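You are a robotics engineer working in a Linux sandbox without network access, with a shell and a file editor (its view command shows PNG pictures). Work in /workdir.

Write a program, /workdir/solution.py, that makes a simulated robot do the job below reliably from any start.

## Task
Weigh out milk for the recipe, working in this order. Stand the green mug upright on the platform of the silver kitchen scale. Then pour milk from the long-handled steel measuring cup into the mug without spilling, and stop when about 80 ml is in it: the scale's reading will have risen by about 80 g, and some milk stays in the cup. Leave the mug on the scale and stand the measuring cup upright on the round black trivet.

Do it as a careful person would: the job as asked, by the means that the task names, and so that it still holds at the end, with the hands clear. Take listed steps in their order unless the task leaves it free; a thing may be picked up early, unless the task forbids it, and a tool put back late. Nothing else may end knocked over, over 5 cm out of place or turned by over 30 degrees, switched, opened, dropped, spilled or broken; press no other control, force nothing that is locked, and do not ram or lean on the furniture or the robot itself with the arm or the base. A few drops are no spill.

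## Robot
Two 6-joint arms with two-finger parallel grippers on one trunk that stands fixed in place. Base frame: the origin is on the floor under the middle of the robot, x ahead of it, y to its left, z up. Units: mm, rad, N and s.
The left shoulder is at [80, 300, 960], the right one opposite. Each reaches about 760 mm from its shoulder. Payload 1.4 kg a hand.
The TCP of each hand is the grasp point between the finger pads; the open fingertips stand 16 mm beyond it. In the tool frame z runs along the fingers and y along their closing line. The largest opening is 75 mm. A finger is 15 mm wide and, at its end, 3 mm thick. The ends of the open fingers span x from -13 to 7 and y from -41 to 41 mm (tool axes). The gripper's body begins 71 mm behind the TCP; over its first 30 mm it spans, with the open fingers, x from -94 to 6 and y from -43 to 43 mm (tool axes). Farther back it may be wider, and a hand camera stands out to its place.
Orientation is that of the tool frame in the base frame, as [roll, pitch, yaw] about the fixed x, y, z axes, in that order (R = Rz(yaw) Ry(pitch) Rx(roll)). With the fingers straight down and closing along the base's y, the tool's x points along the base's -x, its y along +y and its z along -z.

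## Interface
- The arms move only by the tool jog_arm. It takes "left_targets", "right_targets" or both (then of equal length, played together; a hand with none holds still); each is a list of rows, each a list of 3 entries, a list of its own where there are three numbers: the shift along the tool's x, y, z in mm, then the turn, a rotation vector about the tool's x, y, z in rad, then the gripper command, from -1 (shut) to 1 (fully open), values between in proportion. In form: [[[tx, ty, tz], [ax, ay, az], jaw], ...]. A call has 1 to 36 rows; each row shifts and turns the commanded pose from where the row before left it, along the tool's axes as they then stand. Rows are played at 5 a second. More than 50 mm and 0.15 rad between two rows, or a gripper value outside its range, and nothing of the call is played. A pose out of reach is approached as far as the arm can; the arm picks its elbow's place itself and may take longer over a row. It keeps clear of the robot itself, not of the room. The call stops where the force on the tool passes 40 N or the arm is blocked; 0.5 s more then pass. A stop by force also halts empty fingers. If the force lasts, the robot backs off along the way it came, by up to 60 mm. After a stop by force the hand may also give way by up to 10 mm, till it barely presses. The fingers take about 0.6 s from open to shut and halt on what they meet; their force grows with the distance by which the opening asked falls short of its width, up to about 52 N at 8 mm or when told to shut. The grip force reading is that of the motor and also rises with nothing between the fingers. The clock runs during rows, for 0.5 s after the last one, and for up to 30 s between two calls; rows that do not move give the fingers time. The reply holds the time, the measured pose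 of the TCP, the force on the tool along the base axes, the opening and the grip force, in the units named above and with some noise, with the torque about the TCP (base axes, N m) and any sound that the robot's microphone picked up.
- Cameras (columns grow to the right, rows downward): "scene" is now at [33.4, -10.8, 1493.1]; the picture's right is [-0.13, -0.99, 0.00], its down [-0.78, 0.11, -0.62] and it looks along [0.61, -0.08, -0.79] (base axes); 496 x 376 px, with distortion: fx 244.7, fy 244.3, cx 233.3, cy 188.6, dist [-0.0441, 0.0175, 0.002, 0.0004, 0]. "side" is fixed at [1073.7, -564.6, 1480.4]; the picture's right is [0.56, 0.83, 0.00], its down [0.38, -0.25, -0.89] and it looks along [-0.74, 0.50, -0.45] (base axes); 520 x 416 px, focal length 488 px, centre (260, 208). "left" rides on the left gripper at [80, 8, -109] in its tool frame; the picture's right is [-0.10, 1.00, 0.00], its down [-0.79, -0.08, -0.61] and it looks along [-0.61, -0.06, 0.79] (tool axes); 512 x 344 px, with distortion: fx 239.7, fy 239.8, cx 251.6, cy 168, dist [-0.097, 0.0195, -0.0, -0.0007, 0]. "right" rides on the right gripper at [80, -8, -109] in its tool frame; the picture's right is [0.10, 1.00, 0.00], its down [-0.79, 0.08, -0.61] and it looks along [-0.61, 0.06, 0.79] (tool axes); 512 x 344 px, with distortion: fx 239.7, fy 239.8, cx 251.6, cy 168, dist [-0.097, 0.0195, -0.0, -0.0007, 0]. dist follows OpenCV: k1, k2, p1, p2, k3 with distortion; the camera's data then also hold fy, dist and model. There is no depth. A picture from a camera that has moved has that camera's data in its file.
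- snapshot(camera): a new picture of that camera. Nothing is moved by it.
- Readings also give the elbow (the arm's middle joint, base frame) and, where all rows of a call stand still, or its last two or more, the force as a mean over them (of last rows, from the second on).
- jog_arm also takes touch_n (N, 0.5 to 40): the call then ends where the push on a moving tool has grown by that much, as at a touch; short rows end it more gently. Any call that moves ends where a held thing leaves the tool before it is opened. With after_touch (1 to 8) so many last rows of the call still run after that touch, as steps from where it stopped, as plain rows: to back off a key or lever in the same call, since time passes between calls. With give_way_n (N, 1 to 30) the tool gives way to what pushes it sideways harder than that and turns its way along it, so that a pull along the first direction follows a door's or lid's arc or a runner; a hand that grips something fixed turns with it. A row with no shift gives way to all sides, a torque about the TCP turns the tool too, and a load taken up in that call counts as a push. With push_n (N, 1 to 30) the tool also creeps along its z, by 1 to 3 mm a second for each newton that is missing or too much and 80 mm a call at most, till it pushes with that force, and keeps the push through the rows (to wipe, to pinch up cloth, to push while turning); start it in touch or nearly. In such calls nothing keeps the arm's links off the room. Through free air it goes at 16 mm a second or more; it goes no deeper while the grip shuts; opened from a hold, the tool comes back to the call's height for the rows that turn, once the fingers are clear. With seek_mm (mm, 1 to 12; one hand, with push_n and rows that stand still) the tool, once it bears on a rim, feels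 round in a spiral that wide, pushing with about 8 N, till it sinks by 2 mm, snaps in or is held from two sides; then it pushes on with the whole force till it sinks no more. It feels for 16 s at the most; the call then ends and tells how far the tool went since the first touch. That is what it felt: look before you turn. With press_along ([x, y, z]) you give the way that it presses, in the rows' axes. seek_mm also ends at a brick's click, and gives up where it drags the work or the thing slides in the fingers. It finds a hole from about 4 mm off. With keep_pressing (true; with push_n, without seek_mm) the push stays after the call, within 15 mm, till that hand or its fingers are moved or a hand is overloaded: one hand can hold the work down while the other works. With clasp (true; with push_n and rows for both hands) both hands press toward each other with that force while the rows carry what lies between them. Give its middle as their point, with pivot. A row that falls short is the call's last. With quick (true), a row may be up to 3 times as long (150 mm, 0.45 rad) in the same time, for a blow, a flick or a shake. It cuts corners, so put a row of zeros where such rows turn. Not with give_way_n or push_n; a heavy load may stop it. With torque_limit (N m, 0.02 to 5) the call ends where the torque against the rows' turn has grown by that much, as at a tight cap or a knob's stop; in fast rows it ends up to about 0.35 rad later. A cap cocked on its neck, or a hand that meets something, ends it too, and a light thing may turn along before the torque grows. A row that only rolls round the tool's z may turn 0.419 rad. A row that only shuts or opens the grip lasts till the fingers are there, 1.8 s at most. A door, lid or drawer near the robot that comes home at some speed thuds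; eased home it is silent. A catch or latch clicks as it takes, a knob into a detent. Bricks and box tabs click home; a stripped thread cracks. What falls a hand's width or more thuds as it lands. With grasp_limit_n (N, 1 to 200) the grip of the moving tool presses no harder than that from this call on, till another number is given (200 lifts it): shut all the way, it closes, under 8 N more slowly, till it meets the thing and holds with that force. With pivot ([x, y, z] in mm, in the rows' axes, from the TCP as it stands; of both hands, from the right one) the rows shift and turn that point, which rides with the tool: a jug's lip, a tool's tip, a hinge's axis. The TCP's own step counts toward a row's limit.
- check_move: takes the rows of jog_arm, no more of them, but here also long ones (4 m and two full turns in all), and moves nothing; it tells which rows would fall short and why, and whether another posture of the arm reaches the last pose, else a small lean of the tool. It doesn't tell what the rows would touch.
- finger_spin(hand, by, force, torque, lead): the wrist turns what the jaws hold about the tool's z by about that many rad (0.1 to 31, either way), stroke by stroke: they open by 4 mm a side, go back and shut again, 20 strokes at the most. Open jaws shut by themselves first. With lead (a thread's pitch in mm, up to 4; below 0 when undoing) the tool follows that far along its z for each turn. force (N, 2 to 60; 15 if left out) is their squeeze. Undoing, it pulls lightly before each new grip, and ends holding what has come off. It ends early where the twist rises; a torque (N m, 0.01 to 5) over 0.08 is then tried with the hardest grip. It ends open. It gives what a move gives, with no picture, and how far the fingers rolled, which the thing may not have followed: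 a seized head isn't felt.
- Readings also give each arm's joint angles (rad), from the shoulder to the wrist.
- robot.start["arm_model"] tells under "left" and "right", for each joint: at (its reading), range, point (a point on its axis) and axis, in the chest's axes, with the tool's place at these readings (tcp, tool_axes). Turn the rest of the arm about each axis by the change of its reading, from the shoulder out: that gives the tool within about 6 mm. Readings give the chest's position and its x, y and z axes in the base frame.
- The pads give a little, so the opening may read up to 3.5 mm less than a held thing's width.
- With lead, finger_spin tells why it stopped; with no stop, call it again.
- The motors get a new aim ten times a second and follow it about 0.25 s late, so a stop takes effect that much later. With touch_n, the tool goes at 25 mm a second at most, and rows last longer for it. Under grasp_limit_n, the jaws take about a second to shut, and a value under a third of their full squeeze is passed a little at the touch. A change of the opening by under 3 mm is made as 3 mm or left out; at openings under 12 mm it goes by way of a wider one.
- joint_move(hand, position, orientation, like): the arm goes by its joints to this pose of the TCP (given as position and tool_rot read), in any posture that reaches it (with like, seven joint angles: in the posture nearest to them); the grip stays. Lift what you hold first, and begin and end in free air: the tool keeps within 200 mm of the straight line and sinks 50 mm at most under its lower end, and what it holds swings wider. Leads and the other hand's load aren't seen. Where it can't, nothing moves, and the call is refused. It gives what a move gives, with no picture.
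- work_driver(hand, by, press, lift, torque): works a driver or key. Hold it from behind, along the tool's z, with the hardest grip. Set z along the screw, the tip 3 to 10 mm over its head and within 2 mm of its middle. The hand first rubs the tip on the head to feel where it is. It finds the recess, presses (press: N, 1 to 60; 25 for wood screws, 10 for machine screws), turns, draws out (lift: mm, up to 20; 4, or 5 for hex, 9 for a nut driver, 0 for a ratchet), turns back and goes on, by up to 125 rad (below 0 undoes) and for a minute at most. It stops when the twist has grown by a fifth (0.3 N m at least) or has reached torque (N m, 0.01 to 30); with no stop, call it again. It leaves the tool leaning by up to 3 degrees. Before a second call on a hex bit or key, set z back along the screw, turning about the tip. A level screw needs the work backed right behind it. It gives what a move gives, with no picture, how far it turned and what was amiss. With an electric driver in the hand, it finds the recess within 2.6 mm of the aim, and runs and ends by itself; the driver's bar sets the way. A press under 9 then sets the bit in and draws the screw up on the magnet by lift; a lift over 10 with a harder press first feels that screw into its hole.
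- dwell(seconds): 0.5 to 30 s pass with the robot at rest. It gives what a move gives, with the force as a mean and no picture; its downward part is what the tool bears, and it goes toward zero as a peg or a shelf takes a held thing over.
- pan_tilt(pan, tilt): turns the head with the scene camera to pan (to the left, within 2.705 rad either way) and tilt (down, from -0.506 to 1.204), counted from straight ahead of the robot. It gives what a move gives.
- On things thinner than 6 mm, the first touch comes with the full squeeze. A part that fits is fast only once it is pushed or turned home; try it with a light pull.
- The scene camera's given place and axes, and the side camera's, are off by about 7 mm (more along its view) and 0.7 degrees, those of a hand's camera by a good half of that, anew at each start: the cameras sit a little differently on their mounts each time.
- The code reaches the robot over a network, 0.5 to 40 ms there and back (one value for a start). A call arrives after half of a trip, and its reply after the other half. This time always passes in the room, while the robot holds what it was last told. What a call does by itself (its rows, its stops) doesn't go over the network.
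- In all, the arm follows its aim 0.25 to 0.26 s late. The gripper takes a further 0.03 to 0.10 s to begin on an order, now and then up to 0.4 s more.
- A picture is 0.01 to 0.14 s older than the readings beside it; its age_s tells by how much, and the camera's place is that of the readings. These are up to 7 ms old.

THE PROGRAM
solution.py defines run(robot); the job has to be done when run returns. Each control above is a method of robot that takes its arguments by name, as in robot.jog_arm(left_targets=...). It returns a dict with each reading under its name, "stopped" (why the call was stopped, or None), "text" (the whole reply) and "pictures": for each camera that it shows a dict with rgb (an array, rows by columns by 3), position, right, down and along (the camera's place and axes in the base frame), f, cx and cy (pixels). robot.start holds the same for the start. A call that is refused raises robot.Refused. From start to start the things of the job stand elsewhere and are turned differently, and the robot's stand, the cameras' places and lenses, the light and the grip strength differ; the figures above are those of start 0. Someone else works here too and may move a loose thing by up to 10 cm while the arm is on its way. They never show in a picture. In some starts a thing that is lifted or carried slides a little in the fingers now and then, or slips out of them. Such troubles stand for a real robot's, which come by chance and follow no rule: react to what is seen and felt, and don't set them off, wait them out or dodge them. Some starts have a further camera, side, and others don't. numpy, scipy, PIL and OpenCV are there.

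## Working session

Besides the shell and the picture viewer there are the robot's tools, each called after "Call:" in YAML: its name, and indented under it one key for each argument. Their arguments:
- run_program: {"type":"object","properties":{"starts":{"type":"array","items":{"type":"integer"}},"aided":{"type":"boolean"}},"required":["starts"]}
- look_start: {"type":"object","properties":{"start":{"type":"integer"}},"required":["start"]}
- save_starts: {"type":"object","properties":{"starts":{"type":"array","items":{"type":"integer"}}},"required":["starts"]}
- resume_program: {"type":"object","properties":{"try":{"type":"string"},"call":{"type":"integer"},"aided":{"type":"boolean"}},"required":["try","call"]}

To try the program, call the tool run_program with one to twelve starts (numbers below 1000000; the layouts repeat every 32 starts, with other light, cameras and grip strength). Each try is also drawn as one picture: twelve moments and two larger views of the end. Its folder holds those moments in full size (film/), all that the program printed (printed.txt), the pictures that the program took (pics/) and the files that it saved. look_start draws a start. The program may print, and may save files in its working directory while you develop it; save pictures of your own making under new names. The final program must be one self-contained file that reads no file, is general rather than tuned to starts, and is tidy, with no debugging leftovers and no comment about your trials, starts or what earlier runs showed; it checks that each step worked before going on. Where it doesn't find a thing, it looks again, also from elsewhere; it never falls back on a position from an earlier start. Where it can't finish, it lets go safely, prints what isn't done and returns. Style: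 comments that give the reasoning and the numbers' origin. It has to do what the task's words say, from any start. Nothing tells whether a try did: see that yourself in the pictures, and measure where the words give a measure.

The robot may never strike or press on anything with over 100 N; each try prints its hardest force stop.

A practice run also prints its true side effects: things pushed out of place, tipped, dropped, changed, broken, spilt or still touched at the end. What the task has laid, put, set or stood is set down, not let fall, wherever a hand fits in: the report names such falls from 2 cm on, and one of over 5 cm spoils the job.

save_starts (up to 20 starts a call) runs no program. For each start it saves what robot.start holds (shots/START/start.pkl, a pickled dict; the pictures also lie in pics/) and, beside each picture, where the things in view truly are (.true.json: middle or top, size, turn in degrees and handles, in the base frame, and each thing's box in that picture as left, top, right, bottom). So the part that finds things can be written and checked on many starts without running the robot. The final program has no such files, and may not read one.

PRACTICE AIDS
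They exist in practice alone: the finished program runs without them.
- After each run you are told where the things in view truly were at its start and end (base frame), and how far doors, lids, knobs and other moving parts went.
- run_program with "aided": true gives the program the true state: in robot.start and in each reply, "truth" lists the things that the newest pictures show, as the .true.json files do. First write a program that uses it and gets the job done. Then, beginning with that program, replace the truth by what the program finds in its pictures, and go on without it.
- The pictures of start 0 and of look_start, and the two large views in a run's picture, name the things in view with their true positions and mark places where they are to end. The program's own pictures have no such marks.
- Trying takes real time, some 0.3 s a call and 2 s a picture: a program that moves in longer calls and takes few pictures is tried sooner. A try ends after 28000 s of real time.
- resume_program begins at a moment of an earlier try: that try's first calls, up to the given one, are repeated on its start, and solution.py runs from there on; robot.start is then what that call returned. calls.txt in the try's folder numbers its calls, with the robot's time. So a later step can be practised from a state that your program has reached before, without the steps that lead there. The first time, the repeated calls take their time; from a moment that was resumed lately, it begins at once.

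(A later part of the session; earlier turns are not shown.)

```bash
cd /workdir && ls && wc -l src/*.py dev/*.py && cat build.sh && cat src/p4_job.py
```

```text
__pycache__
build.sh
dev
pics
runs
shots
solution.py
src
start0
    70 src/exp1.py
   128 src/exp2.py
     9 src/exp3.py
    35 src/expA.py
    38 src/expB.py
    38 src/expC.py
   241 src/p1_geom.py
   213 src/p2_arm.py
   196 src/p3_find.py
    43 src/p3b_read.py
   492 src/p4_job.py
   277 src/p4_old.py
    72 dev/base.py
    83 dev/base2.py
    36 dev/dbg.py
    66 dev/dry.py
    48 dev/kin.py
     1 dev/labels.py
    14 dev/lib.py
     9 dev/mkres.py
    13 dev/mont.py
    52 dev/rec.py
     9 dev/show.py
    11 dev/summ.py
     7 dev/t1.py
    10 dev/t10.py
    15 dev/t11.py
     6 dev/t12.py
     6 dev/t13.py
    21 dev/t14.py
     6 dev/t15.py
     6 dev/t16.py
    12 dev/t17.py
    18 dev/t18.py
     8 dev/t19.py
    19 dev/t2.py
     9 dev/t20.py
    27 dev/t21.py
    20 dev/t22.py
    16 dev/t23.py
     8 dev/t3.py
    19 dev/t4.py
    32 dev/t5.py
    10 dev/t6.py
    16 dev/t7.py
    16 dev/t8.py
    54 dev/t9.py
     9 dev/tile.py
    74 dev/vis0.py
  2638 total
#!/bin/sh
# usage: build.sh main.py [nodev]
cat src/p1_geom.py src/p2_arm.py src/p3_find.py src/p3b_read.py "$1" > solution.py
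[ -z "$2" ] && cat dev/rec.py >> solution.py
python3 -m py_compile solution.py


DOSE = 80
GRIP_REACH, GRIP_SKEW = 74.0, 55.0
PLATFORM, PLATFORM_HALF = np.array([18.0, 0.0, 0.0]), np.array([70.0, 73.0])
MUG_SPOT = PLATFORM + [-8, -10, 0]
MUG_WEIGHT, CUP_WEIGHT = 3.0, 2.5
AIM_TILT, MOST_TILT = 10.0, 75.0


def wall_grip(base, lean, yaw, tilt, side):
    slope = np.radians(tilt)
    depth = np.interp(tilt, [30, 70], [16, 7])
    half = ((depth + 7 * np.sin(slope)) * np.tan(slope) + 7 * np.cos(slope) + 17) / 2
    out = (np.sqrt(35 ** 2 - half ** 2) + MUG_RADIUS) / 2
    offset = (MUG_HEIGHT - depth) * UP + (half - 17) * heading(yaw) + side * out * heading(yaw + 90)
    return base + lean @ offset, lean @ tool(yaw, tilt, 0)


def handle_grip(base, handle):
    return base + (CUP_HEIGHT - 1) * UP + GRIP_REACH * heading(handle), tool(handle + GRIP_SKEW, 90, 90)


class Job:
    def __init__(self, robot):
        self.robot = robot
        self.left, self.right = Arm(robot, "left"), Arm(robot, "right")
        self.scale, self.scale_yaw = None, 0.0
        self.empty, self.poured, self.weighed = None, 0, False

    # Finding things

    def overviews(self):
        for pan, tilt in ((0.0, 0.8), (0.3, 0.7), (-0.3, 0.7)):
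            self.robot.pan_tilt(pan=pan, tilt=tilt)
            view = View(self.robot.snapshot(camera="scene")["pictures"]["scene"])
            fit = square_up(view, np.eye(3), np.zeros(3))
            if fit is not None and np.linalg.norm(fit[0]) < 0.04:
                view.swing(turn(fit[0]), view.place)
            keep("scene", view)
            yield view
        for arm in (self.right, self.left):
            yield arm.look()

    def on_scale(self, offset):
        return self.scale + turn(UP * np.radians(self.scale_yaw)) @ offset

    def over_scale(self, point, middle, half):
        offset = (point - self.on_scale(middle)) @ turn(UP * np.radians(self.scale_yaw))
        return bool(np.all(np.abs(offset[:2]) <= half))

    def support(self, point):
        if self.over_scale(point, np.zeros(3), SCALE_HALF):
            return SCALE_TOP
        return TRIVET_TOP if apart(point, self.trivet) < TRIVET_RADIUS else COUNTER

    def stood(self, view, base, fit):
        """A thing was sought as if on the counter; if that line of sight meets the scale or the trivet, it is there."""
        higher = view.on_level(view.project(base + 40 * UP), SCALE_TOP + 40)[0] - 40 * UP
        return fit(view, higher, 9, 0)[0] if self.support(higher) > COUNTER else base

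    def survey(self):
        missing = {"scale", "trivet", "mug", "cup"}
        for view in self.overviews():
            mug, _, mug_quality = find_mug(view)
            handle = mug_handle(view, mug)
            if mug_quality > 0.45:
                view.hide(mug_points(mug), 2)
            if "scale" in missing:
                quality = 0.0
                if self.scale is not None:
                    scale, yaw, quality = fit_scale(view, self.scale, self.scale_yaw, 12, 0)
                if quality < 0.55:
                    scale, yaw, quality = find_scale(view)
                dbg("  scale", scale, "%.1f %.2f" % (yaw, quality))
                if quality > 0.55:
                    self.scale, self.scale_yaw = scale, yaw
                    missing.remove("scale")
            if "trivet" in missing:
                trivet, quality = find_trivet(view)
                dbg("  trivet", trivet, "%.2f" % quality)
                if quality > 0.55:
                    self.trivet = trivet
                    missing.remove("trivet")
            if missing & {"scale", "trivet"}:
                continue
            if "cup" in missing:
                cup, _, quality = find_cup(view)
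                if quality > 0.85:
                    self.cup = self.stood(view, cup, fit_cup)
                    self.cup_handle = cup_handle(view, self.cup)[0]
                    missing.remove("cup")
                    dbg("  cup", self.cup, self.cup_handle, "%.2f" % quality)
            if "mug" in missing and mug_quality > 0.45:
                view.free[:] = 1
                self.mug, self.mug_lean, self.mug_handle = self.stood(view, mug, fit_mug), np.eye(3), handle
                missing.remove("mug")
                dbg("  mug", self.mug, "%.2f" % mug_quality)
            if not missing:
                return
        raise Trouble("cannot see the " + ", the ".join(sorted(missing)))

    def look(self, arm):
        return arm.look(avoid=[self.trivet + ring(TRIVET_RADIUS + 10)])

    def sight_scale(self, arm, reach):
        view = self.look(arm)
        view.hide(mug_points(self.mug, 12), 2)
        found, _, quality = fit_scale(view, self.scale, self.scale_yaw, reach, reach)
        keep("scale", view, found=found)
        dbg("scale", arm.name[0], found - self.scale, "%.2f" % quality)
        if quality < 0.55:
            raise Trouble("the scale is not where it was")
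        arm.learn(shift=self.scale - found)

    def sight_mug(self, arm, reach):
        view = self.look(arm)
        base, lean, quality = fit_standing_mug(view, self.mug, self.mug_lean, reach)
        keep("mug", view, found=base, lean=lean)
        dbg("mug", arm.name[0], base - self.mug, "lean %.0f %.2f" % (np.degrees(np.arccos(min(1, lean[2, 2]))), quality))
        if quality < 0.55:
            raise Trouble("the mug is not where it was")
        handle = mug_handle(view, base)
        if lean[2, 2] > 0.99:
            arm.learn(shift=(self.support(base) - base[2]) * UP)
            base = at_height(base, self.support(base))
        self.mug, self.mug_lean = base, lean
        return handle

    def sight_cup(self, reach):
        view = self.look(self.left)
        base, _, quality = fit_cup(view, self.cup, reach, min(reach, 21))
        keep("cup", view, found=base)
        dbg("cup", base - self.cup, "%.2f" % quality)
        if quality < 0.55:
            raise Trouble("the measuring cup is not where it was")
        self.left.learn(shift=(self.cup[2] - base[2]) * UP)
        self.cup = at_height(base, self.cup[2])

    def watch_mug(self, arm, reach, square=True):
        """A picture from this hand, with the camera's place set right by the mug that it shows."""
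        view = self.look(arm) if square else arm.look(False)
        base, _, quality = fit_mug(view, self.mug, reach, reach)
        dbg("watch", arm.name[0], base - self.mug, "%.2f" % quality) if square or quality < 0.6 else None
        keep("watch", view, found=base) if square or quality < 0.6 else None
        if quality < 0.5:
            raise Trouble("the mug is not where it was")
        view.place += self.mug - base
        return view, self.mug - base

    # Getting in and out

    def park(self, arm):
        side = 1 if arm is self.left else -1
        arm.swing(np.array([280, 420 * side, 1150.0]), tool(15 * side, 40, 0))

    def unfold(self):
        for arm in (self.left, self.right):
            height = arm.pose()[0][2]
            if height < 1000:
                arm.shift([-30, 0, 0])
                arm.shift((1030 - height) * UP)
            self.park(arm)

    def withdraw(self, arm):
        arm.rise(1090 - arm.pose()[0][2])
        self.park(arm)

    def grasp(self, arm, base, weight, widths):
        """Note what the shut fingers hold: where its base lies in the hand, and where it came from."""
        if not widths[0] < arm.gap < widths[1]:
            raise Trouble("the %s hand has no proper hold" % arm.name)
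        place, axes = arm.pose(arm.goal)
        arm.held, arm.source = axes.T @ (base - place), (place, axes)
        arm.load = weight, arm.held

    def release(self, arm):
        axes = arm.pose()[1]
        arm.held = None
        if axes[2, 1] > 0.7:
            arm.grip(26, rows=5)
            arm.shift(-45 * heading(bearing(axes[:, 2]) + 90 - GRIP_SKEW), pace=8)
        else:
            arm.grip(42, rows=4)
            arm.shift(40 * UP - 8 * unit(axes[:, 2] * [1, 1, 0]), pace=8)

    def let_go(self):
        for arm in (self.left, self.right):
            if arm.held is not None and arm.gap > 1.0:
                place, axes = arm.source
                height = max(arm.pose()[0][2], place[2] + 35)
                arm.shift(15 * UP, pace=8)
                arm.line(at_height(place, height), axes, pace=10)
                arm.set_down(place, axes)
                self.release(arm)
            elif arm.gap > 1.0 and arm.jaw < -0.9:
                arm.grip(36, rows=4)
            arm.held, arm.load = None, NO_LOAD
            self.withdraw(arm)

    # The mug

    def plan_mug(self, arm, handle, spot):
        def least_tilt(base, lean, yaw):
            above = base + 45 * UP + 8 * heading(yaw)
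            return next((tilt for tilt in range(34, 72, 3) if all(
                arm.solve(*wall_grip(above, lean, yaw, tilt, side)) is not None for side in (-1, 1))), 99)

        place, axes = handle_grip(self.cup, self.cup_handle)
        fin = np.array([[-7, 0, 16], [-23, 0, -9], [-43, 0, -28], [-68, 0, -40], [-94, 0, -47], [-94, 0, -75]])
        busy = np.vstack([place + fin @ axes.T, self.cup + np.outer([105, 126], heading(self.cup_handle))])
        takes = {yaw: least_tilt(self.mug, self.mug_lean, yaw) for yaw in arm.natural(self.mug) + span(45, 15)}
        puts = {yaw: least_tilt(spot, np.eye(3), yaw) for yaw in arm.natural(spot) + span(30, 15)}

        def cost(pair):
            take, put = pair
            room = min(apart(spot + 77 * heading(handle + put - take), point) for point in busy)
            swerve = abs(take - arm.natural(self.mug)) + abs(put - arm.natural(spot))
            return max(takes[take], puts[put], 40) + 0.1 * swerve + max(0, 40 - room)

        take, put = min(itertools.product(takes, puts), key=cost)
        dbg("plan", arm.name, "handle %.0f take %.0f put %.0f final %.0f" % (handle, take, put, wrap(handle + put - take)), takes[take], puts[put], "%.0f" % cost((take, put)))
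        if max(takes[take], puts[put]) == 99:
            raise Trouble("the mug is out of reach")
        return take, put, max(takes[take], puts[put], 40), -1 if wrap(handle - take) > 0 else 1

    def peer(self, arm, point, back, up, **options):
        yaw = arm.natural(point)
        place = point - back * heading(yaw) + up * UP
        tilt = next((tilt for tilt in range(25, 70, 5) if arm.solve(place, tool(yaw, tilt, 0)) is not None), 70)
        arm.swing(place, tool(yaw, tilt, 0), **options)

    def mug_in_hand(self, arm, lean):
        view, (place, axes) = arm.look(False), arm.pose()
        base, _, quality = fit_mug(view, place + axes @ arm.held, 24, 24, axes @ lean, loose=True)
        keep("held", view, found=base, lean=_)
        dbg("held", arm.gap, base - place - axes @ arm.held, "%.0f %.2f" % (np.degrees(np.arccos(_[2, 2])), quality))
        if arm.gap < 1.5:
            raise Trouble("the mug has slipped out")
        if quality > 0.55:
            arm.held = axes.T @ (base - place)

    def move_mug(self):
        spot = self.on_scale(MUG_SPOT)
        arm = min((self.left, self.right), key=lambda a: max(apart(a.points[0], p) for p in (self.mug, spot)))
        self.peer(arm, self.scale, 130, 190, gap=48)
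        self.sight_scale(arm, 30)
        at_scale = arm.error.copy()
        self.peer(arm, self.mug, 110, 170)
        handle = BEARINGS[np.argmax(self.mug_handle + self.sight_mug(arm, 35))]
        take, put, tilt, side = self.plan_mug(arm, handle, spot)
        for back, up in ((65, 14), (8, 34)):
            place, axes = wall_grip(self.mug, self.mug_lean, take, tilt, side)
            arm.line(place - back * axes[:, 2] + up * self.mug_lean[:, 2], axes, pace=15)
            self.sight_mug(arm, 12)
        place, axes = wall_grip(self.mug, self.mug_lean, take, tilt, side)
        arm.line(place + 30 * self.mug_lean[:, 2] - 5 * heading(take), axes, pace=6)
        arm.settle()
        arm.line(place, axes, pace=6)
        arm.settle()
        dbg("at mug", arm.pose()[0] - place)
        if arm.lag() > 8:
            raise Trouble("the fingers have met the mug's rim")
        arm.grip(0, rows=5)
        dbg("gap", arm.gap)
        self.grasp(arm, self.mug, MUG_WEIGHT, (2.5, 18))
        lean = axes.T @ self.mug_lean
        axes = tool(take, tilt, 0)
        arm.line(at_height(self.mug, SCALE_TOP + 24) - axes @ arm.held, axes, pace=10, pivot=arm.held)
        self.mug_in_hand(arm, lean)
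        low = SCALE_TOP + 12 - (arm.pose()[0] + axes @ arm.held)[2]
        if low > 0:
            arm.rise(low + 6)
        arm.error = at_scale
        axes = tool(put, tilt, 0)
        arm.line(spot + 22 * UP - axes @ arm.held, axes, pace=15)
        self.mug_in_hand(arm, lean)
        arm.line(spot + 18 * UP - axes @ arm.held, pace=8)
        arm.set_down(spot - axes @ arm.held, axes)
        self.release(arm)
        self.withdraw(arm)

    # The measuring cup

    def take_cup(self):
        arm = self.left
        yaw = arm.natural(self.mug) - 25
        axes = tool(yaw, 70, 90)
        arm.swing(self.mug + 175 * UP - 75 * heading(yaw) - 10 * axes[:, 0], axes, gap=36)
        arm.learn(shift=self.watch_mug(arm, 35)[1])
        at_mug = arm.error.copy()
        yaw = self.cup_handle + GRIP_SKEW
        for back, up, pitch, aside, reach in ((70, 85, 30, 25, 33), (60, 45, 20, 15, 12), (55, 30, 15, 10, 9)):
            place, axes = handle_grip(self.cup, self.cup_handle)
            arm.line(place - back * axes[:, 2] + up * UP + aside * axes[:, 0], tool(yaw, 90 - pitch, 90))
            self.sight_cup(reach)
        place, axes = handle_grip(self.cup, self.cup_handle)
        nosed = turn(np.radians(3) * axes[:, 2]) @ tool(yaw, 82, 90)
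        for back in (48, 0):
            arm.line(place - back * axes[:, 2] + 3 * UP, nosed, pace=6)
            arm.settle(1.5)
            dbg("at cup", arm.pose()[0] - place + back * axes[:, 2])
        keep("at", arm.look(False))
        arm.grip(14, rows=4)
        held = axes.T @ (self.cup - place)
        arm.load = 0.4 * CUP_WEIGHT, held
        arm.line(place + 12 * UP, axes, least=8, pace=6, gap=0)
        dbg("shut", arm.gap, arm.pose()[0] - place)
        self.grasp(arm, self.cup + 12 * UP, CUP_WEIGHT, (0.8, 6))
        arm.source = place, axes
        arm.line(at_height(place, SCALE_TOP + MUG_HEIGHT + CUP_HEIGHT + 50), axes, pace=10)
        dbg("lift", arm.gap, arm.pose()[0] - arm.pose(arm.goal)[0])
        arm.error = at_mug

    def tip(self, angle, high, pace=6.0):
        arm = self.left
        yaw = arm.natural(self.mug) - 35
        level, way = tool(yaw, 90, 90), heading(yaw + 110)
        heel = arm.held + CUP_FOOT * level.T @ way
        axes = turn(np.cross(UP, way) * np.radians(angle)) @ level
        width = CUP_HEIGHT * np.sin(np.radians(max(angle, 25)))
        arm.load = CUP_WEIGHT - self.poured / 100, arm.held
        arm.line(self.mug + (3 - width / 2) * way + (MUG_HEIGHT + high) * UP - axes @ heel, axes, pace=pace, pivot=heel,
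                 least=3)
        self.way = yaw + 110

    def to_display(self):
        place, axes = self.on_scale(np.array([-162.0, -79, 48])), tool(self.scale_yaw + 40, 50, 105)
        self.right.swing(place + [-40, -50, 40], axes, gap=0)
        self.sight_scale(self.right, 24)
        self.right.line(place, axes)
        self.sight_scale(self.right, 9)

    def from_display(self):
        self.right.shift([-40, -50, 30])
        self.park(self.right)

    def weigh(self, view=None):
        for _ in range(3):
            scores = read_display(view or self.right.look(False), self.scale, self.scale_yaw)
            keep("lcd", view or self.right.look(False), scale=self.scale, yaw=self.scale_yaw, angle=scores.argmax())
            dbg("read", scores.argmax(), "%.3f %.3f" % (scores.max(), scores.max() - np.sort(scores)[-2]))
            if scores.max() > 0.8:
                return int(scores.argmax())
            view = None
            self.robot.dwell(seconds=0.5)
        raise Trouble("the scale's display cannot be read")

    def spot_cup(self, view, reach):
        """How far the held cup lies from where the left arm's readings put it, and the line of sight to it."""
        place, axes = self.left.pose()
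        for part in gripper_parts(self.left.gap):
            view.hide(place + part @ axes.T, 2)
        expected = place + axes @ self.left.held
        base, _, quality = fit_held_cup(view, expected, axes[:, [2, 0, 1]], reach)
        keep("spot", view, found=base, lean=axes[:, [2, 0, 1]]) if reach > 12 or quality < 0.55 else None
        dbg("spot", base - expected, "%.2f" % quality, true_heel(self))
        return (base - expected if quality > 0.5 else None), unit(base - view.place)

    def aim(self, angle):
        arm = self.right
        sights = []
        self.from_display()
        axes = tool(60, 90, -90)
        arm.swing(self.mug + [-45, -190, 130], axes)
        self.watch_mug(arm, 30)
        arm.line(self.mug + [-40, -140, 85], axes)
        sights.append(self.spot_cup(self.watch_mug(arm, 30)[0], 18))
        arm.line(self.mug + [-45, -190, 130], axes)
        self.park(arm)
        self.to_display()
        view, shift = self.watch_mug(arm, 15)
        sights.append(self.spot_cup(view, 18))
        if any(miss is None for miss, _ in sights):
            raise Trouble("the measuring cup cannot be seen over the mug")
        weights = [np.eye(3) - 0.96 * np.outer(ray, ray) for _, ray in sights]
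        self.left.error[6:] += np.linalg.solve(sum(weights), sum(w @ miss for w, (miss, _) in zip(weights, sights)))

    def pour(self):
        arm = self.left
        arm.line(at_height(arm.pose(arm.goal)[0], arm.pose(arm.goal)[0][2]), pace=12)
        self.tip(0, 50, pace=12)
        self.look(arm)
        self.tip(AIM_TILT, 42)
        miss, _ = self.spot_cup(self.watch_mug(self.right, 15)[0], 33)
        if miss is None:
            raise Trouble("the measuring cup cannot be seen over the mug")
        arm.error[6:] += miss
        angle = AIM_TILT
        for _ in range(4):
            self.tip(angle, 26)
            arm.settle()
            self.aim(angle)
            angle = self.trickle(angle)
            self.tip(angle - 10, 24)
            self.robot.dwell(seconds=2.0)
            self.poured = self.weigh() - self.empty
            dbg("poured", self.poured)
            angle = max(AIM_TILT, angle - 10)
            if self.poured >= DOSE - 4:
                self.weighed = True
                break
        self.tip(AIM_TILT, 26, pace=8)
        self.tip(0, 50, pace=8)

    def trickle(self, angle):
        arm, strayed = self.left, np.zeros(3)
        self.tip(angle, 14)
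        while angle < MOST_TILT:
            view = self.watch_mug(self.right, 9, square=False)[0]
            self.poured = self.weigh(self.right.mount(self.right.picture)) - self.empty
            miss, ray = self.spot_cup(view, 12)
            if self.poured >= DOSE - 1 or miss is None:
                break
            across = miss - (miss @ ray) * ray
            strayed += 0.7 * across
            arm.error[6:] += 0.7 * across
            if np.linalg.norm(across) > 7 or np.linalg.norm(strayed) > 14:
                break
            angle += np.clip((DOSE - self.poured) / 4.0, 0.7, 3.0)
            dbg("tip %.1f" % angle)
            self.tip(angle, 11)
        return angle

    def put_cup(self):
        arm, height = self.left, SCALE_TOP + MUG_HEIGHT + 45

        def posed(yaw, up):
            axes = tool(yaw, 90, 90)
            return self.trivet + up * UP - axes @ arm.held, axes

        def reachable(yaw):
            place, axes = posed(yaw, -15)
            away = place - 50 * heading(yaw + 90 - GRIP_SKEW)
            return all(arm.solve(point, axes, margin=0.06) is not None for point in (place, away, place + 160 * UP))

        def choose():
            yaw = next((yaw for yaw in arm.natural(self.trivet) + np.arange(-10, 90, 5) if reachable(yaw)), None)
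            if yaw is None:
                raise Trouble("the trivet is out of reach")
            return yaw

        yaw = choose()
        dbg("put yaw %.0f" % yaw)
        arm.line(*posed(yaw, height - TRIVET_TOP), pace=15, pivot=arm.held)
        self.from_display()
        self.right.swing(self.trivet + [0, -190, 150], tool(60, 60, -90))
        for up in (70, 30):
            arm.line(*posed(yaw, up), pace=12)
            self.look(arm)
            keep("trivet", self.look(self.right), trivet=self.trivet, cup=arm.pose()[0] + arm.pose()[1] @ arm.held, left=arm.pose())
        self.park(self.right)
        arm.line(*posed(yaw, 15), pace=8)
        arm.set_down(*posed(yaw, 0))
        self.release(arm)
        self.withdraw(arm)

    # The order of work

    def left_to_do(self):
        on_platform = self.mug[2] > COUNTER and self.over_scale(self.mug, PLATFORM, PLATFORM_HALF - MUG_RADIUS)
        on_trivet = self.cup[2] > COUNTER and apart(self.cup, self.trivet) < TRIVET_RADIUS - CUP_RADIUS - 10
        return [task for task, done in (("mug", on_platform), ("milk", self.weighed), ("cup", on_trivet)) if not done]

    def step(self, task):
        if task == "mug":
            return self.move_mug()
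        self.to_display()
        self.sight_mug(self.right, 15) if False else None
        if self.empty is None:
            self.empty = self.weigh()
        self.take_cup()
        if task == "milk":
            self.pour()
        self.put_cup()


def run(robot):
    job = Job(robot)
    job.unfold()
    for _ in range(8):
        try:
            job.survey()
            tasks = job.left_to_do()
            dbg("TODO", tasks, robot.n)
            if not tasks:
                return
            job.step(tasks[0])
        except Trouble as trouble:
            print(trouble)
            dbg("TROUBLE", trouble, robot.n)
            job.let_go()
```

```bash
cd /workdir && cat src/p1_geom.py src/p2_arm.py
```

```text
import itertools

import cv2
import numpy as np
from scipy.optimize import least_squares, minimize
from scipy.spatial.transform import Rotation

UP = np.array([0.0, 0.0, 1.0])


def turn(vector):
    return Rotation.from_rotvec(vector).as_matrix()


def turn_of(matrix):
    return Rotation.from_matrix(matrix).as_rotvec()


def unit(vectors):
    return vectors / (np.linalg.norm(vectors, axis=-1, keepdims=True) + 1e-12)


def heading(degrees):
    a = np.radians(degrees)
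    return np.stack([np.cos(a), np.sin(a), np.zeros_like(a)], -1)


def bearing(vector):
    return float(np.degrees(np.arctan2(vector[1], vector[0])))


def wrap(degrees):
    return (degrees + 180.0) % 360.0 - 180.0


def at_height(point, z):
    return np.array([point[0], point[1], z], float)


def apart(a, b):
    return float(np.hypot(a[0] - b[0], a[1] - b[1]))


def tool(yaw, tilt, roll):
    """Tool axes: the fingers lean by `tilt` from straight down toward the bearing `yaw`, then roll."""
    yaw, tilt, roll = np.radians([yaw, tilt, roll])
    return turn(UP * yaw) @ turn([0, -tilt, 0]) @ np.diag([-1.0, 1.0, -1.0]) @ turn(UP * roll)


def grid(*axes):
    return np.stack(np.meshgrid(*axes, indexing="ij"), -1).reshape(-1, len(axes))


def span(half, step):
    n = int(round(half / step))
    return np.arange(-n, n + 1) * float(step)


class View:
    """One picture with its camera."""

    def __init__(self, picture):
        self.rgb = np.asarray(picture["rgb"])
        self.grey = cv2.cvtColor(self.rgb, cv2.COLOR_RGB2GRAY).astype(np.float32)
        self.free = np.ones(self.grey.shape, np.float32)
        self.place = np.array(picture["position"], float)
        axes = np.array([picture["right"], picture["down"], picture["along"]], float).T
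        self.axes = Rotation.from_matrix(axes).as_matrix()
        self.focal = np.array([picture["f"], picture.get("fy", picture["f"])], float)
        self.middle = np.array([picture["cx"], picture["cy"]], float)
        self.dist = np.array(picture.get("dist", np.zeros(5)), float)

    def project(self, points):
        local = (points - self.place) @ self.axes
        depth = np.maximum(local[..., 2], 1e-3)
        x, y = local[..., 0] / depth, local[..., 1] / depth
        k1, k2, p1, p2, k3 = self.dist
        r2 = np.minimum(x * x + y * y, 3.0)
        gain = 1 + r2 * (k1 + r2 * (k2 + r2 * k3))
        x, y = np.clip(x, -9, 9), np.clip(y, -9, 9)
        u = x * gain + 2 * p1 * x * y + p2 * (r2 + 2 * x * x)
        v = y * gain + 2 * p2 * x * y + p1 * (r2 + 2 * y * y)
        return np.stack([u, v], -1) * self.focal + self.middle

    def rays(self, pixels):
        (fx, fy), (cx, cy) = self.focal, self.middle
        matrix = np.array([[fx, 0, cx], [0, fy, cy], [0, 0, 1]])
        flat = cv2.undistortPoints(np.array(pixels, float).reshape(-1, 1, 2), matrix, self.dist)[:, 0]
        rays = np.c_[flat, np.ones(len(flat))] @ self.axes.T
        return rays / np.linalg.norm(rays, axis=1, keepdims=True)

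    def on_level(self, pixels, z):
        rays = self.rays(pixels)
        return self.place + rays * ((z - self.place[2]) / rays[:, 2:])

    def swing(self, rotation, about):
        self.place = about + rotation @ (self.place - about)
        self.axes = rotation @ self.axes

    def hide(self, points, margin):
        hull = cv2.convexHull(np.int32(self.project(points)))
        cv2.fillConvexPoly(self.free, hull, 0.0)
        cv2.polylines(self.free, [hull], True, 0.0, 2 * margin)


def sample(image, pixels):
    """The image's values at these pixels, of any array shape; zero outside it."""
    flat = np.float32(pixels).reshape(-1, 2)
    count = len(flat)
    flat = np.pad(flat, ((0, -count % 1024), (0, 0))).reshape(-1, 1024, 2)
    values = cv2.remap(image, flat, None, cv2.INTER_LINEAR)
    return values.reshape(-1, *image.shape[2:])[:count].reshape(pixels.shape[:-1] + image.shape[2:])


FIN = np.array([[5, 16, 3], [-7, 16, 3], [-23, -9, 8], [-43, -28, 15], [-94, -47, 23], [-94, -62, 23],
                [10, -62, 23], [10, -47, 23]], float)
RAIL = grid([-94.0, 6.0], [-44.0, 44.0], [-83.0, -62.0])


def gripper_parts(gap):
    parts = [RAIL]
    for side in (-1, 1):
        inner = np.c_[FIN[:, 0], np.full(len(FIN), side * gap / 2), FIN[:, 1]]
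        parts.append(np.vstack([inner, inner + np.outer(FIN[:, 2], [0, side, 0])]))
    return parts


def line_segments(view):
    """Straight edges in the picture: the normal of each one's plane of sight, its middle ray and its length."""
    big = cv2.resize(np.uint8(view.grey), None, fx=2, fy=2, interpolation=cv2.INTER_CUBIC)
    found = cv2.createLineSegmentDetector(cv2.LSD_REFINE_STD, 0.6).detect(big)[0]
    ends = np.zeros((0, 2, 2)) if found is None else found.reshape(-1, 2, 2) / 2 - 0.25
    length = np.linalg.norm(ends[:, 0] - ends[:, 1], axis=1)
    keep = length > 9
    if keep.sum() < 20:
        return None
    ends, length = ends[keep], length[keep]
    keep = sample(view.free, ends.mean(1)) > 0.5
    a, b = view.rays(ends[keep, 0]), view.rays(ends[keep, 1])
    normal, middle = np.cross(a, b), a + b
    return (normal / np.linalg.norm(normal, axis=1, keepdims=True),
            middle / np.linalg.norm(middle, axis=1, keepdims=True), length[keep])


def square_up(view, room, guess):
    """The small turn of the camera that makes the room's edges run along its three axes."""
    segments = line_segments(view)
    if segments is None:
        return None
    normal, middle, length = segments

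    def skew(turns):
        axes = np.swapaxes(turn(turns), -1, -2) @ room
        return (normal @ axes) / np.sqrt(np.maximum(1 - (middle @ axes) ** 2, 0.02))

    turns = guess + np.radians(grid(*[span(8, 1)] * 3))
    votes = np.exp(-0.5 * (np.abs(skew(turns)).min(-1) / 0.02) ** 2) @ np.minimum(length, 40)
    best = turns[votes.argmax()]
    sigma = np.hypot(0.25 / length, 0.002)
    rows = np.arange(len(length))
    for gate in (6, 4, 3):
        error = np.abs(skew(best))
        axis = error.argmin(1)
        used = (error[rows, axis] < gate * sigma + 0.005) & (np.sort(error, 1)[:, 1] > 0.05)
        fit = least_squares(lambda w: np.r_[(skew(w)[rows, axis] / sigma)[used], (w - guess) / 0.05], best,
                            loss="cauchy")
        best = fit.x
    spread = np.sqrt(np.linalg.eigvalsh(np.linalg.inv(fit.jac.T @ fit.jac)).max())
    return best, spread, int(used.sum())


def ring(radius, count=72):
    return radius * heading(np.arange(count) * 360.0 / count)


def slopes(image, blur):
    smooth = cv2.GaussianBlur(image, (0, 0), blur)
    return np.dstack([cv2.Sobel(smooth, cv2.CV_32F, 1, 0), cv2.Sobel(smooth, cv2.CV_32F, 0, 1)]) / 8


def climb(score, start, step):
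    start = np.array(start, float)
    simplex = np.vstack([start, start + np.diag(np.broadcast_to(step, start.shape))])
    best = minimize(lambda x: -score(x), start, method="Nelder-Mead",
                    options=dict(initial_simplex=simplex, xatol=0.1, fatol=1e-3))
    return best.x, -best.fun


class Outline:
    """Edges of a thing, as points about its reference point with the edge's direction and its outward side."""

    def __init__(self, image, points, outward, along=None, either=False):
        self.image, self.points, self.either = np.float32(image), points, either
        self.outward = np.broadcast_to(outward, points.shape)
        self.along = np.cross(UP, self.outward) if along is None else np.broadcast_to(along, points.shape)

    def scorer(self, view, near, blur):
        """A function that counts, for each place of the thing, the points with an edge and the points in sight."""
        gradient = slopes(self.image, blur) * blur
        pixels = view.project(near + self.points)
        normal = (view.project(near + self.points + unit(self.along)) - pixels)[:, ::-1] * [1, -1]
        side = np.sum(normal * (view.project(near + self.points + unit(self.outward)) - pixels), 1, keepdims=True)
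        normal = unit(normal) * np.sign(side)

        def count(points):
            at = view.project(points)
            fall, seen = -np.sum(sample(gradient, at) * normal, -1), sample(view.free, at)
            return np.sum(np.tanh(np.abs(fall) if self.either else fall) * seen, -1), seen.sum(-1)
        return count


def fit_outlines(view, outlines, guess, reach, rise, step=3.0, blurs=(3.0, 2.0, 1.0), hinges=()):
    """Slide the outlines by up to `reach` sideways and `rise` in height, and turn them a little about the base
    axes listed in `hinges`, to where the picture has these edges. Gives the place, the turn and the share found."""
    every = np.vstack([outline.points for outline in outlines])
    centre = every.mean(0)

    def scorer(near, blur):
        counts = [outline.scorer(view, near, blur) for outline in outlines]

        def score(places, rotation=np.eye(3)):
            found, seen = np.sum([count(places[..., None, :] + centre + (outline.points - centre) @ rotation.T)
                                  for count, outline in zip(counts, outlines)], 0)
            return found / np.maximum(seen, 0.6 * len(every))
        return score

    places = guess + grid(span(reach, step), span(reach, step), span(rise, step))
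    coarse = scorer(guess, blurs[0])
    scores = np.concatenate([coarse(part) for part in np.array_split(places, len(places) // 2000 + 1)])
    # Turns are counted in hundredths of a radian, which move an outline about as much as a millimetre does.
    state = np.r_[places[scores.argmax()], np.zeros(3)]
    free = np.r_[True, True, rise > 0, np.isin(range(3), hinges)]
    for blur in blurs[1:]:
        score = scorer(state[:3], blur)

        def trial(values):
            state[free] = values
            return score(state[:3], turn(state[3:] / 100)) - 1e-4 * state[3:] @ state[3:]
        state[free], quality = climb(trial, state[free], 2.0)
    rotation = turn(state[3:] / 100)
    return state[:3] + centre - rotation @ centre, rotation, quality


class Trouble(Exception):
    """A step that could not be done."""


NO_LOAD = 0.0, np.zeros(3)


class Arm:
    """One arm, steered in its true pose: its readings plus the errors that its camera has shown."""

    REAL = [0, 1, 3, 4, 5, 6]
    FRICTION = np.radians([0.15, 0.45, 0.45, 0.4, 0.2, 0.3])
    SAG = np.radians([0.0, 0.1, 0.0, -0.1, 0.0, 0.0])
    STIFFNESS = 1000 * np.array([80.0, 80.0, 80.0, 40.0, 10.0, 10.0])
    DOUBT = np.r_[np.radians([1.0, 1.0, 1.5, 2.0, 2.0, 2.0]), 6.0, 6.0, 6.0] ** 2
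    LEVER = 200.0

    def __init__(self, robot, name):
        self.robot, self.name = robot, name
        model, chest = robot.start["arm_model"][name], np.array(robot.start["chest position"], float)
        self.at, self.limits, axes, points = (np.array(model[key], float)[self.REAL]
                                              for key in ("at", "range", "axis", "point"))
        self.axes, self.points = axes / np.linalg.norm(axes, axis=1, keepdims=True), points + chest
        self.cross = np.cross(np.eye(3), self.axes[:, None])
        self.tip = chest + model["tcp"], Rotation.from_matrix(np.transpose(model["tool_axes"])).as_matrix()
        self.error = np.zeros(9)
        self.jaw = 1.0
        self.load, self.held, self.source = NO_LOAD, None, None
        self.read(robot.start)
        self.give_in()

    def read(self, reply):
        self.joints = np.array(reply[self.name + "_joint angles"], float)[self.REAL]
        self.gap = reply[self.name + "_finger_gap"]
        self.force = np.array(reply[self.name + "_ft_force"], float)

    def give_in(self):
        self.goal, self.lead = self.joints.copy(), -self.bend(self.joints)
        self.told = self.chain(self.joints)[:2]

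    def chain(self, joints):
        """Place, axes and Jacobian of the tool for these joint angles."""
        rotation, shift, axes, points = np.eye(3), np.zeros(3), [], []
        for angle, axis, point, cross in zip(joints - self.at, self.axes, self.points, self.cross):
            axes.append(rotation @ axis)
            points.append(rotation @ point + shift)
            rotation = rotation @ (np.eye(3) + np.sin(angle) * cross + (1 - np.cos(angle)) * cross @ cross)
            shift = points[-1] - rotation @ point
        place = rotation @ self.tip[0] + shift
        return place, rotation @ self.tip[1], np.c_[np.cross(axes, place - points), self.LEVER * np.array(axes)].T

    def bend(self, joints):
        """How far beyond these joint angles the springy joints have to be told to go, to bear the load."""
        weight, centre = self.load
        _, axes, jacobian = self.chain(joints)
        wrench = np.r_[weight * UP, np.cross(axes @ centre, weight * UP) / self.LEVER]
        return self.SAG + wrench @ jacobian / self.STIFFNESS

    def pose(self, joints=None):
        place, axes, _ = self.chain((self.joints if joints is None else joints) + self.error[:6])
        return place + self.error[6:], axes

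    def natural(self, point):
        """The bearing of a point from the shoulder."""
        return bearing(point - self.points[0])

    def solve(self, place, axes, seed=None, margin=0.03):
        """Joint readings that bring the tool to this true pose, or None."""
        if seed is None:
            seed = [np.radians(self.natural(place)) * self.axes[0, 2], 0.3, 1.6, 0.3, 1.57, 0.0]
        joints = np.array(seed, float)
        low, high = self.limits[:, 0] + margin, self.limits[:, 1] - margin
        # Short of a straight elbow the arm keeps its stiffness along its length.
        low[2] = 0.4
        for _ in range(40):
            now, now_axes, jacobian = self.chain(joints + self.error[:6])
            miss = np.r_[place - now - self.error[6:], self.LEVER * turn_of(axes @ now_axes.T)]
            if np.linalg.norm(miss) < 0.1:
                return joints
            step = np.linalg.solve(jacobian.T @ jacobian + 25 * np.eye(6), jacobian.T @ miss)
            joints = np.clip(joints + step * min(1.0, 0.5 / np.abs(step).max()), low, high)
        return None

    def send(self, commands, gap=None, **options):
        jaws = np.linspace(self.jaw, self.jaw if gap is None else gap / 37.5 - 1, len(commands) + 1)[1:]
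        rows = []
        for joints, jaw in zip(commands, jaws):
            place, axes = self.told
            self.told = self.chain(np.clip(joints + self.bend(joints), *(self.limits + [0.005, -0.005]).T))[:2]
            self.jaw = float(jaw)
            rows.append([(axes.T @ (self.told[0] - place)).tolist(), turn_of(axes.T @ self.told[1]).tolist(), self.jaw])
        for first in range(0, len(rows), 36):
            reply = self.robot.jog_arm(**{self.name + "_targets": rows[first:first + 36]}, **options)
            self.read(reply)
            if reply["stopped"] or "out of reach" in reply["text"]:
                self.give_in()
                raise Trouble("the %s arm was stopped: %s" % (self.name, reply["stopped"] or "out of reach"))

    def follow(self, path, **options):
        commands, mark = [], self.joints.copy()
        for joints in path:
            moving = np.abs(joints - mark) > 0.004
            self.lead = np.where(moving, self.FRICTION * np.sign(joints - mark), self.lead)
            mark = np.where(moving, joints, mark)
            commands.append(joints + self.lead)
        self.goal = path[-1]
        self.send(commands, **options)

    def trace(self, poses, **options):
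        path = [self.goal]
        for place, axes in poses:
            path.append(self.solve(place, axes, path[-1], margin=0.0))
            if path[-1] is None:
                raise Trouble("the %s arm cannot reach %s" % (self.name, np.round(place)))
        self.follow(path[1:], **options)

    def line(self, place, axes=None, pace=20.0, pivot=np.zeros(3), least=1, **options):
        """Straight to a pose, easing in and out; `pace` is the longest step in mm a row."""
        start, start_axes = self.pose(self.goal)
        axes = start_axes if axes is None else axes
        twist = turn_of(axes @ start_axes.T)
        a, b = start + start_axes @ pivot, place + axes @ pivot
        poses = []
        for part in eased(max(np.linalg.norm(place - start), 300 * np.linalg.norm(twist)) / pace, least):
            now = turn(twist * part) @ start_axes
            poses.append((a + (b - a) * part - now @ pivot, now))
        self.trace(poses, **options)

    def shift(self, vector, **options):
        self.line(self.pose(self.goal)[0] + vector, **options)

    def swing(self, place, axes, **options):
        """To a pose through free air, each joint at an even pace."""
        end = self.solve(place, axes)
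        if end is None:
            raise Trouble("the %s arm cannot reach %s" % (self.name, np.round(place)))
        change = end - self.goal
        speeds = [self.chain(self.goal + change * part)[2] @ change for part in np.linspace(0, 1, 7)]
        rows = max(max(np.linalg.norm(v[:3]) / 32, np.linalg.norm(v[3:]) / self.LEVER / 0.11) for v in speeds)
        self.follow([self.goal + change * part for part in eased(rows)], **options)

    def settle(self, within=2.0, tries=5):
        for _ in range(tries):
            miss = self.goal - self.joints
            off = self.chain(self.joints)[2] @ miss
            if np.linalg.norm(off[:3]) < within and np.linalg.norm(off[3:]) < 1.5 * within:
                break
            way = np.where(np.abs(miss) > 0.0015, np.sign(miss), 0.0)
            further = way * np.maximum(way * self.lead + 0.6 * np.abs(miss), 0.5 * self.FRICTION)
            self.lead = np.clip(np.where(way == 0, self.lead, further), -0.03, 0.03)
            self.send([self.goal + self.lead])

    def rise(self, height):
        """Up by the shoulder joint alone, which works also at the edge of the reach."""
        if height > 0:
            change = np.eye(6)[1] * height / self.chain(self.goal)[2][2, 1]
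            self.follow([self.goal + change * part for part in eased(height / 12)])

    def lag(self):
        """How far the tool is above its goal."""
        return self.pose()[0][2] - self.pose(self.goal)[0][2]

    def set_down(self, place, axes):
        self.line(place + 2 * UP, axes, pace=5)
        dbg("low", self.pose()[0] - place)
        self.load = NO_LOAD
        for depth in range(5, 45, 6):
            self.line(place - depth * UP, axes, pace=4)
            dbg("down", depth, self.pose()[0] - place)
            if self.lag() > 3:
                return self.line(self.pose()[0])
        raise Trouble("nothing bears what the %s hand sets down" % self.name)

    def grip(self, gap, rows=1, **options):
        self.send([self.goal + self.lead] * rows, gap, **options)

    def learn(self, twist=np.zeros(3), shift=None):
        """Take in that the tool truly lies turned and shifted by so much from where it was thought to be."""
        jacobian = np.c_[self.chain(self.joints + self.error[:6])[2], np.eye(6, 3)]
        miss = np.r_[np.zeros(3) if shift is None else shift, self.LEVER * twist]
        if shift is None:
            jacobian, miss = jacobian[3:], miss[3:]
        gain = self.DOUBT[:, None] * jacobian.T
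        self.error += gain @ np.linalg.solve(jacobian @ gain + 0.05 * np.eye(len(miss)), miss)

    def mount(self, picture):
        view = View(picture)
        (read, read_axes, _), (place, axes) = self.chain(self.joints), self.pose()
        view.swing(axes @ read_axes.T, read)
        view.place += place - read
        for part in gripper_parts(self.gap):
            view.hide(place + part @ axes.T, 8)
        return view

    def look(self, square=True, avoid=()):
        picture = self.picture = self.robot.snapshot(camera=self.name)["pictures"][self.name]
        if square:
            view = self.mount(picture)
            for points in avoid:
                view.hide(points, 10)
            fit = square_up(view, np.eye(3), np.zeros(3))
            dbg(" sq", self.name[0], None if fit is None else "%s %.2f %d" % (np.degrees(fit[0]), np.degrees(fit[1]), fit[2]))
            if fit is not None and fit[1] < 0.01:
                self.learn(twist=fit[0])
        return self.mount(picture)


def eased(steps, least=1):
    """Fractions of a move along a half cosine, whose fastest step is 1/steps of the way."""
    count = max(least, int(np.ceil(np.pi / 2 * steps)))
    return (1 - np.cos(np.pi * np.arange(1, count + 1) / count)) / 2
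```

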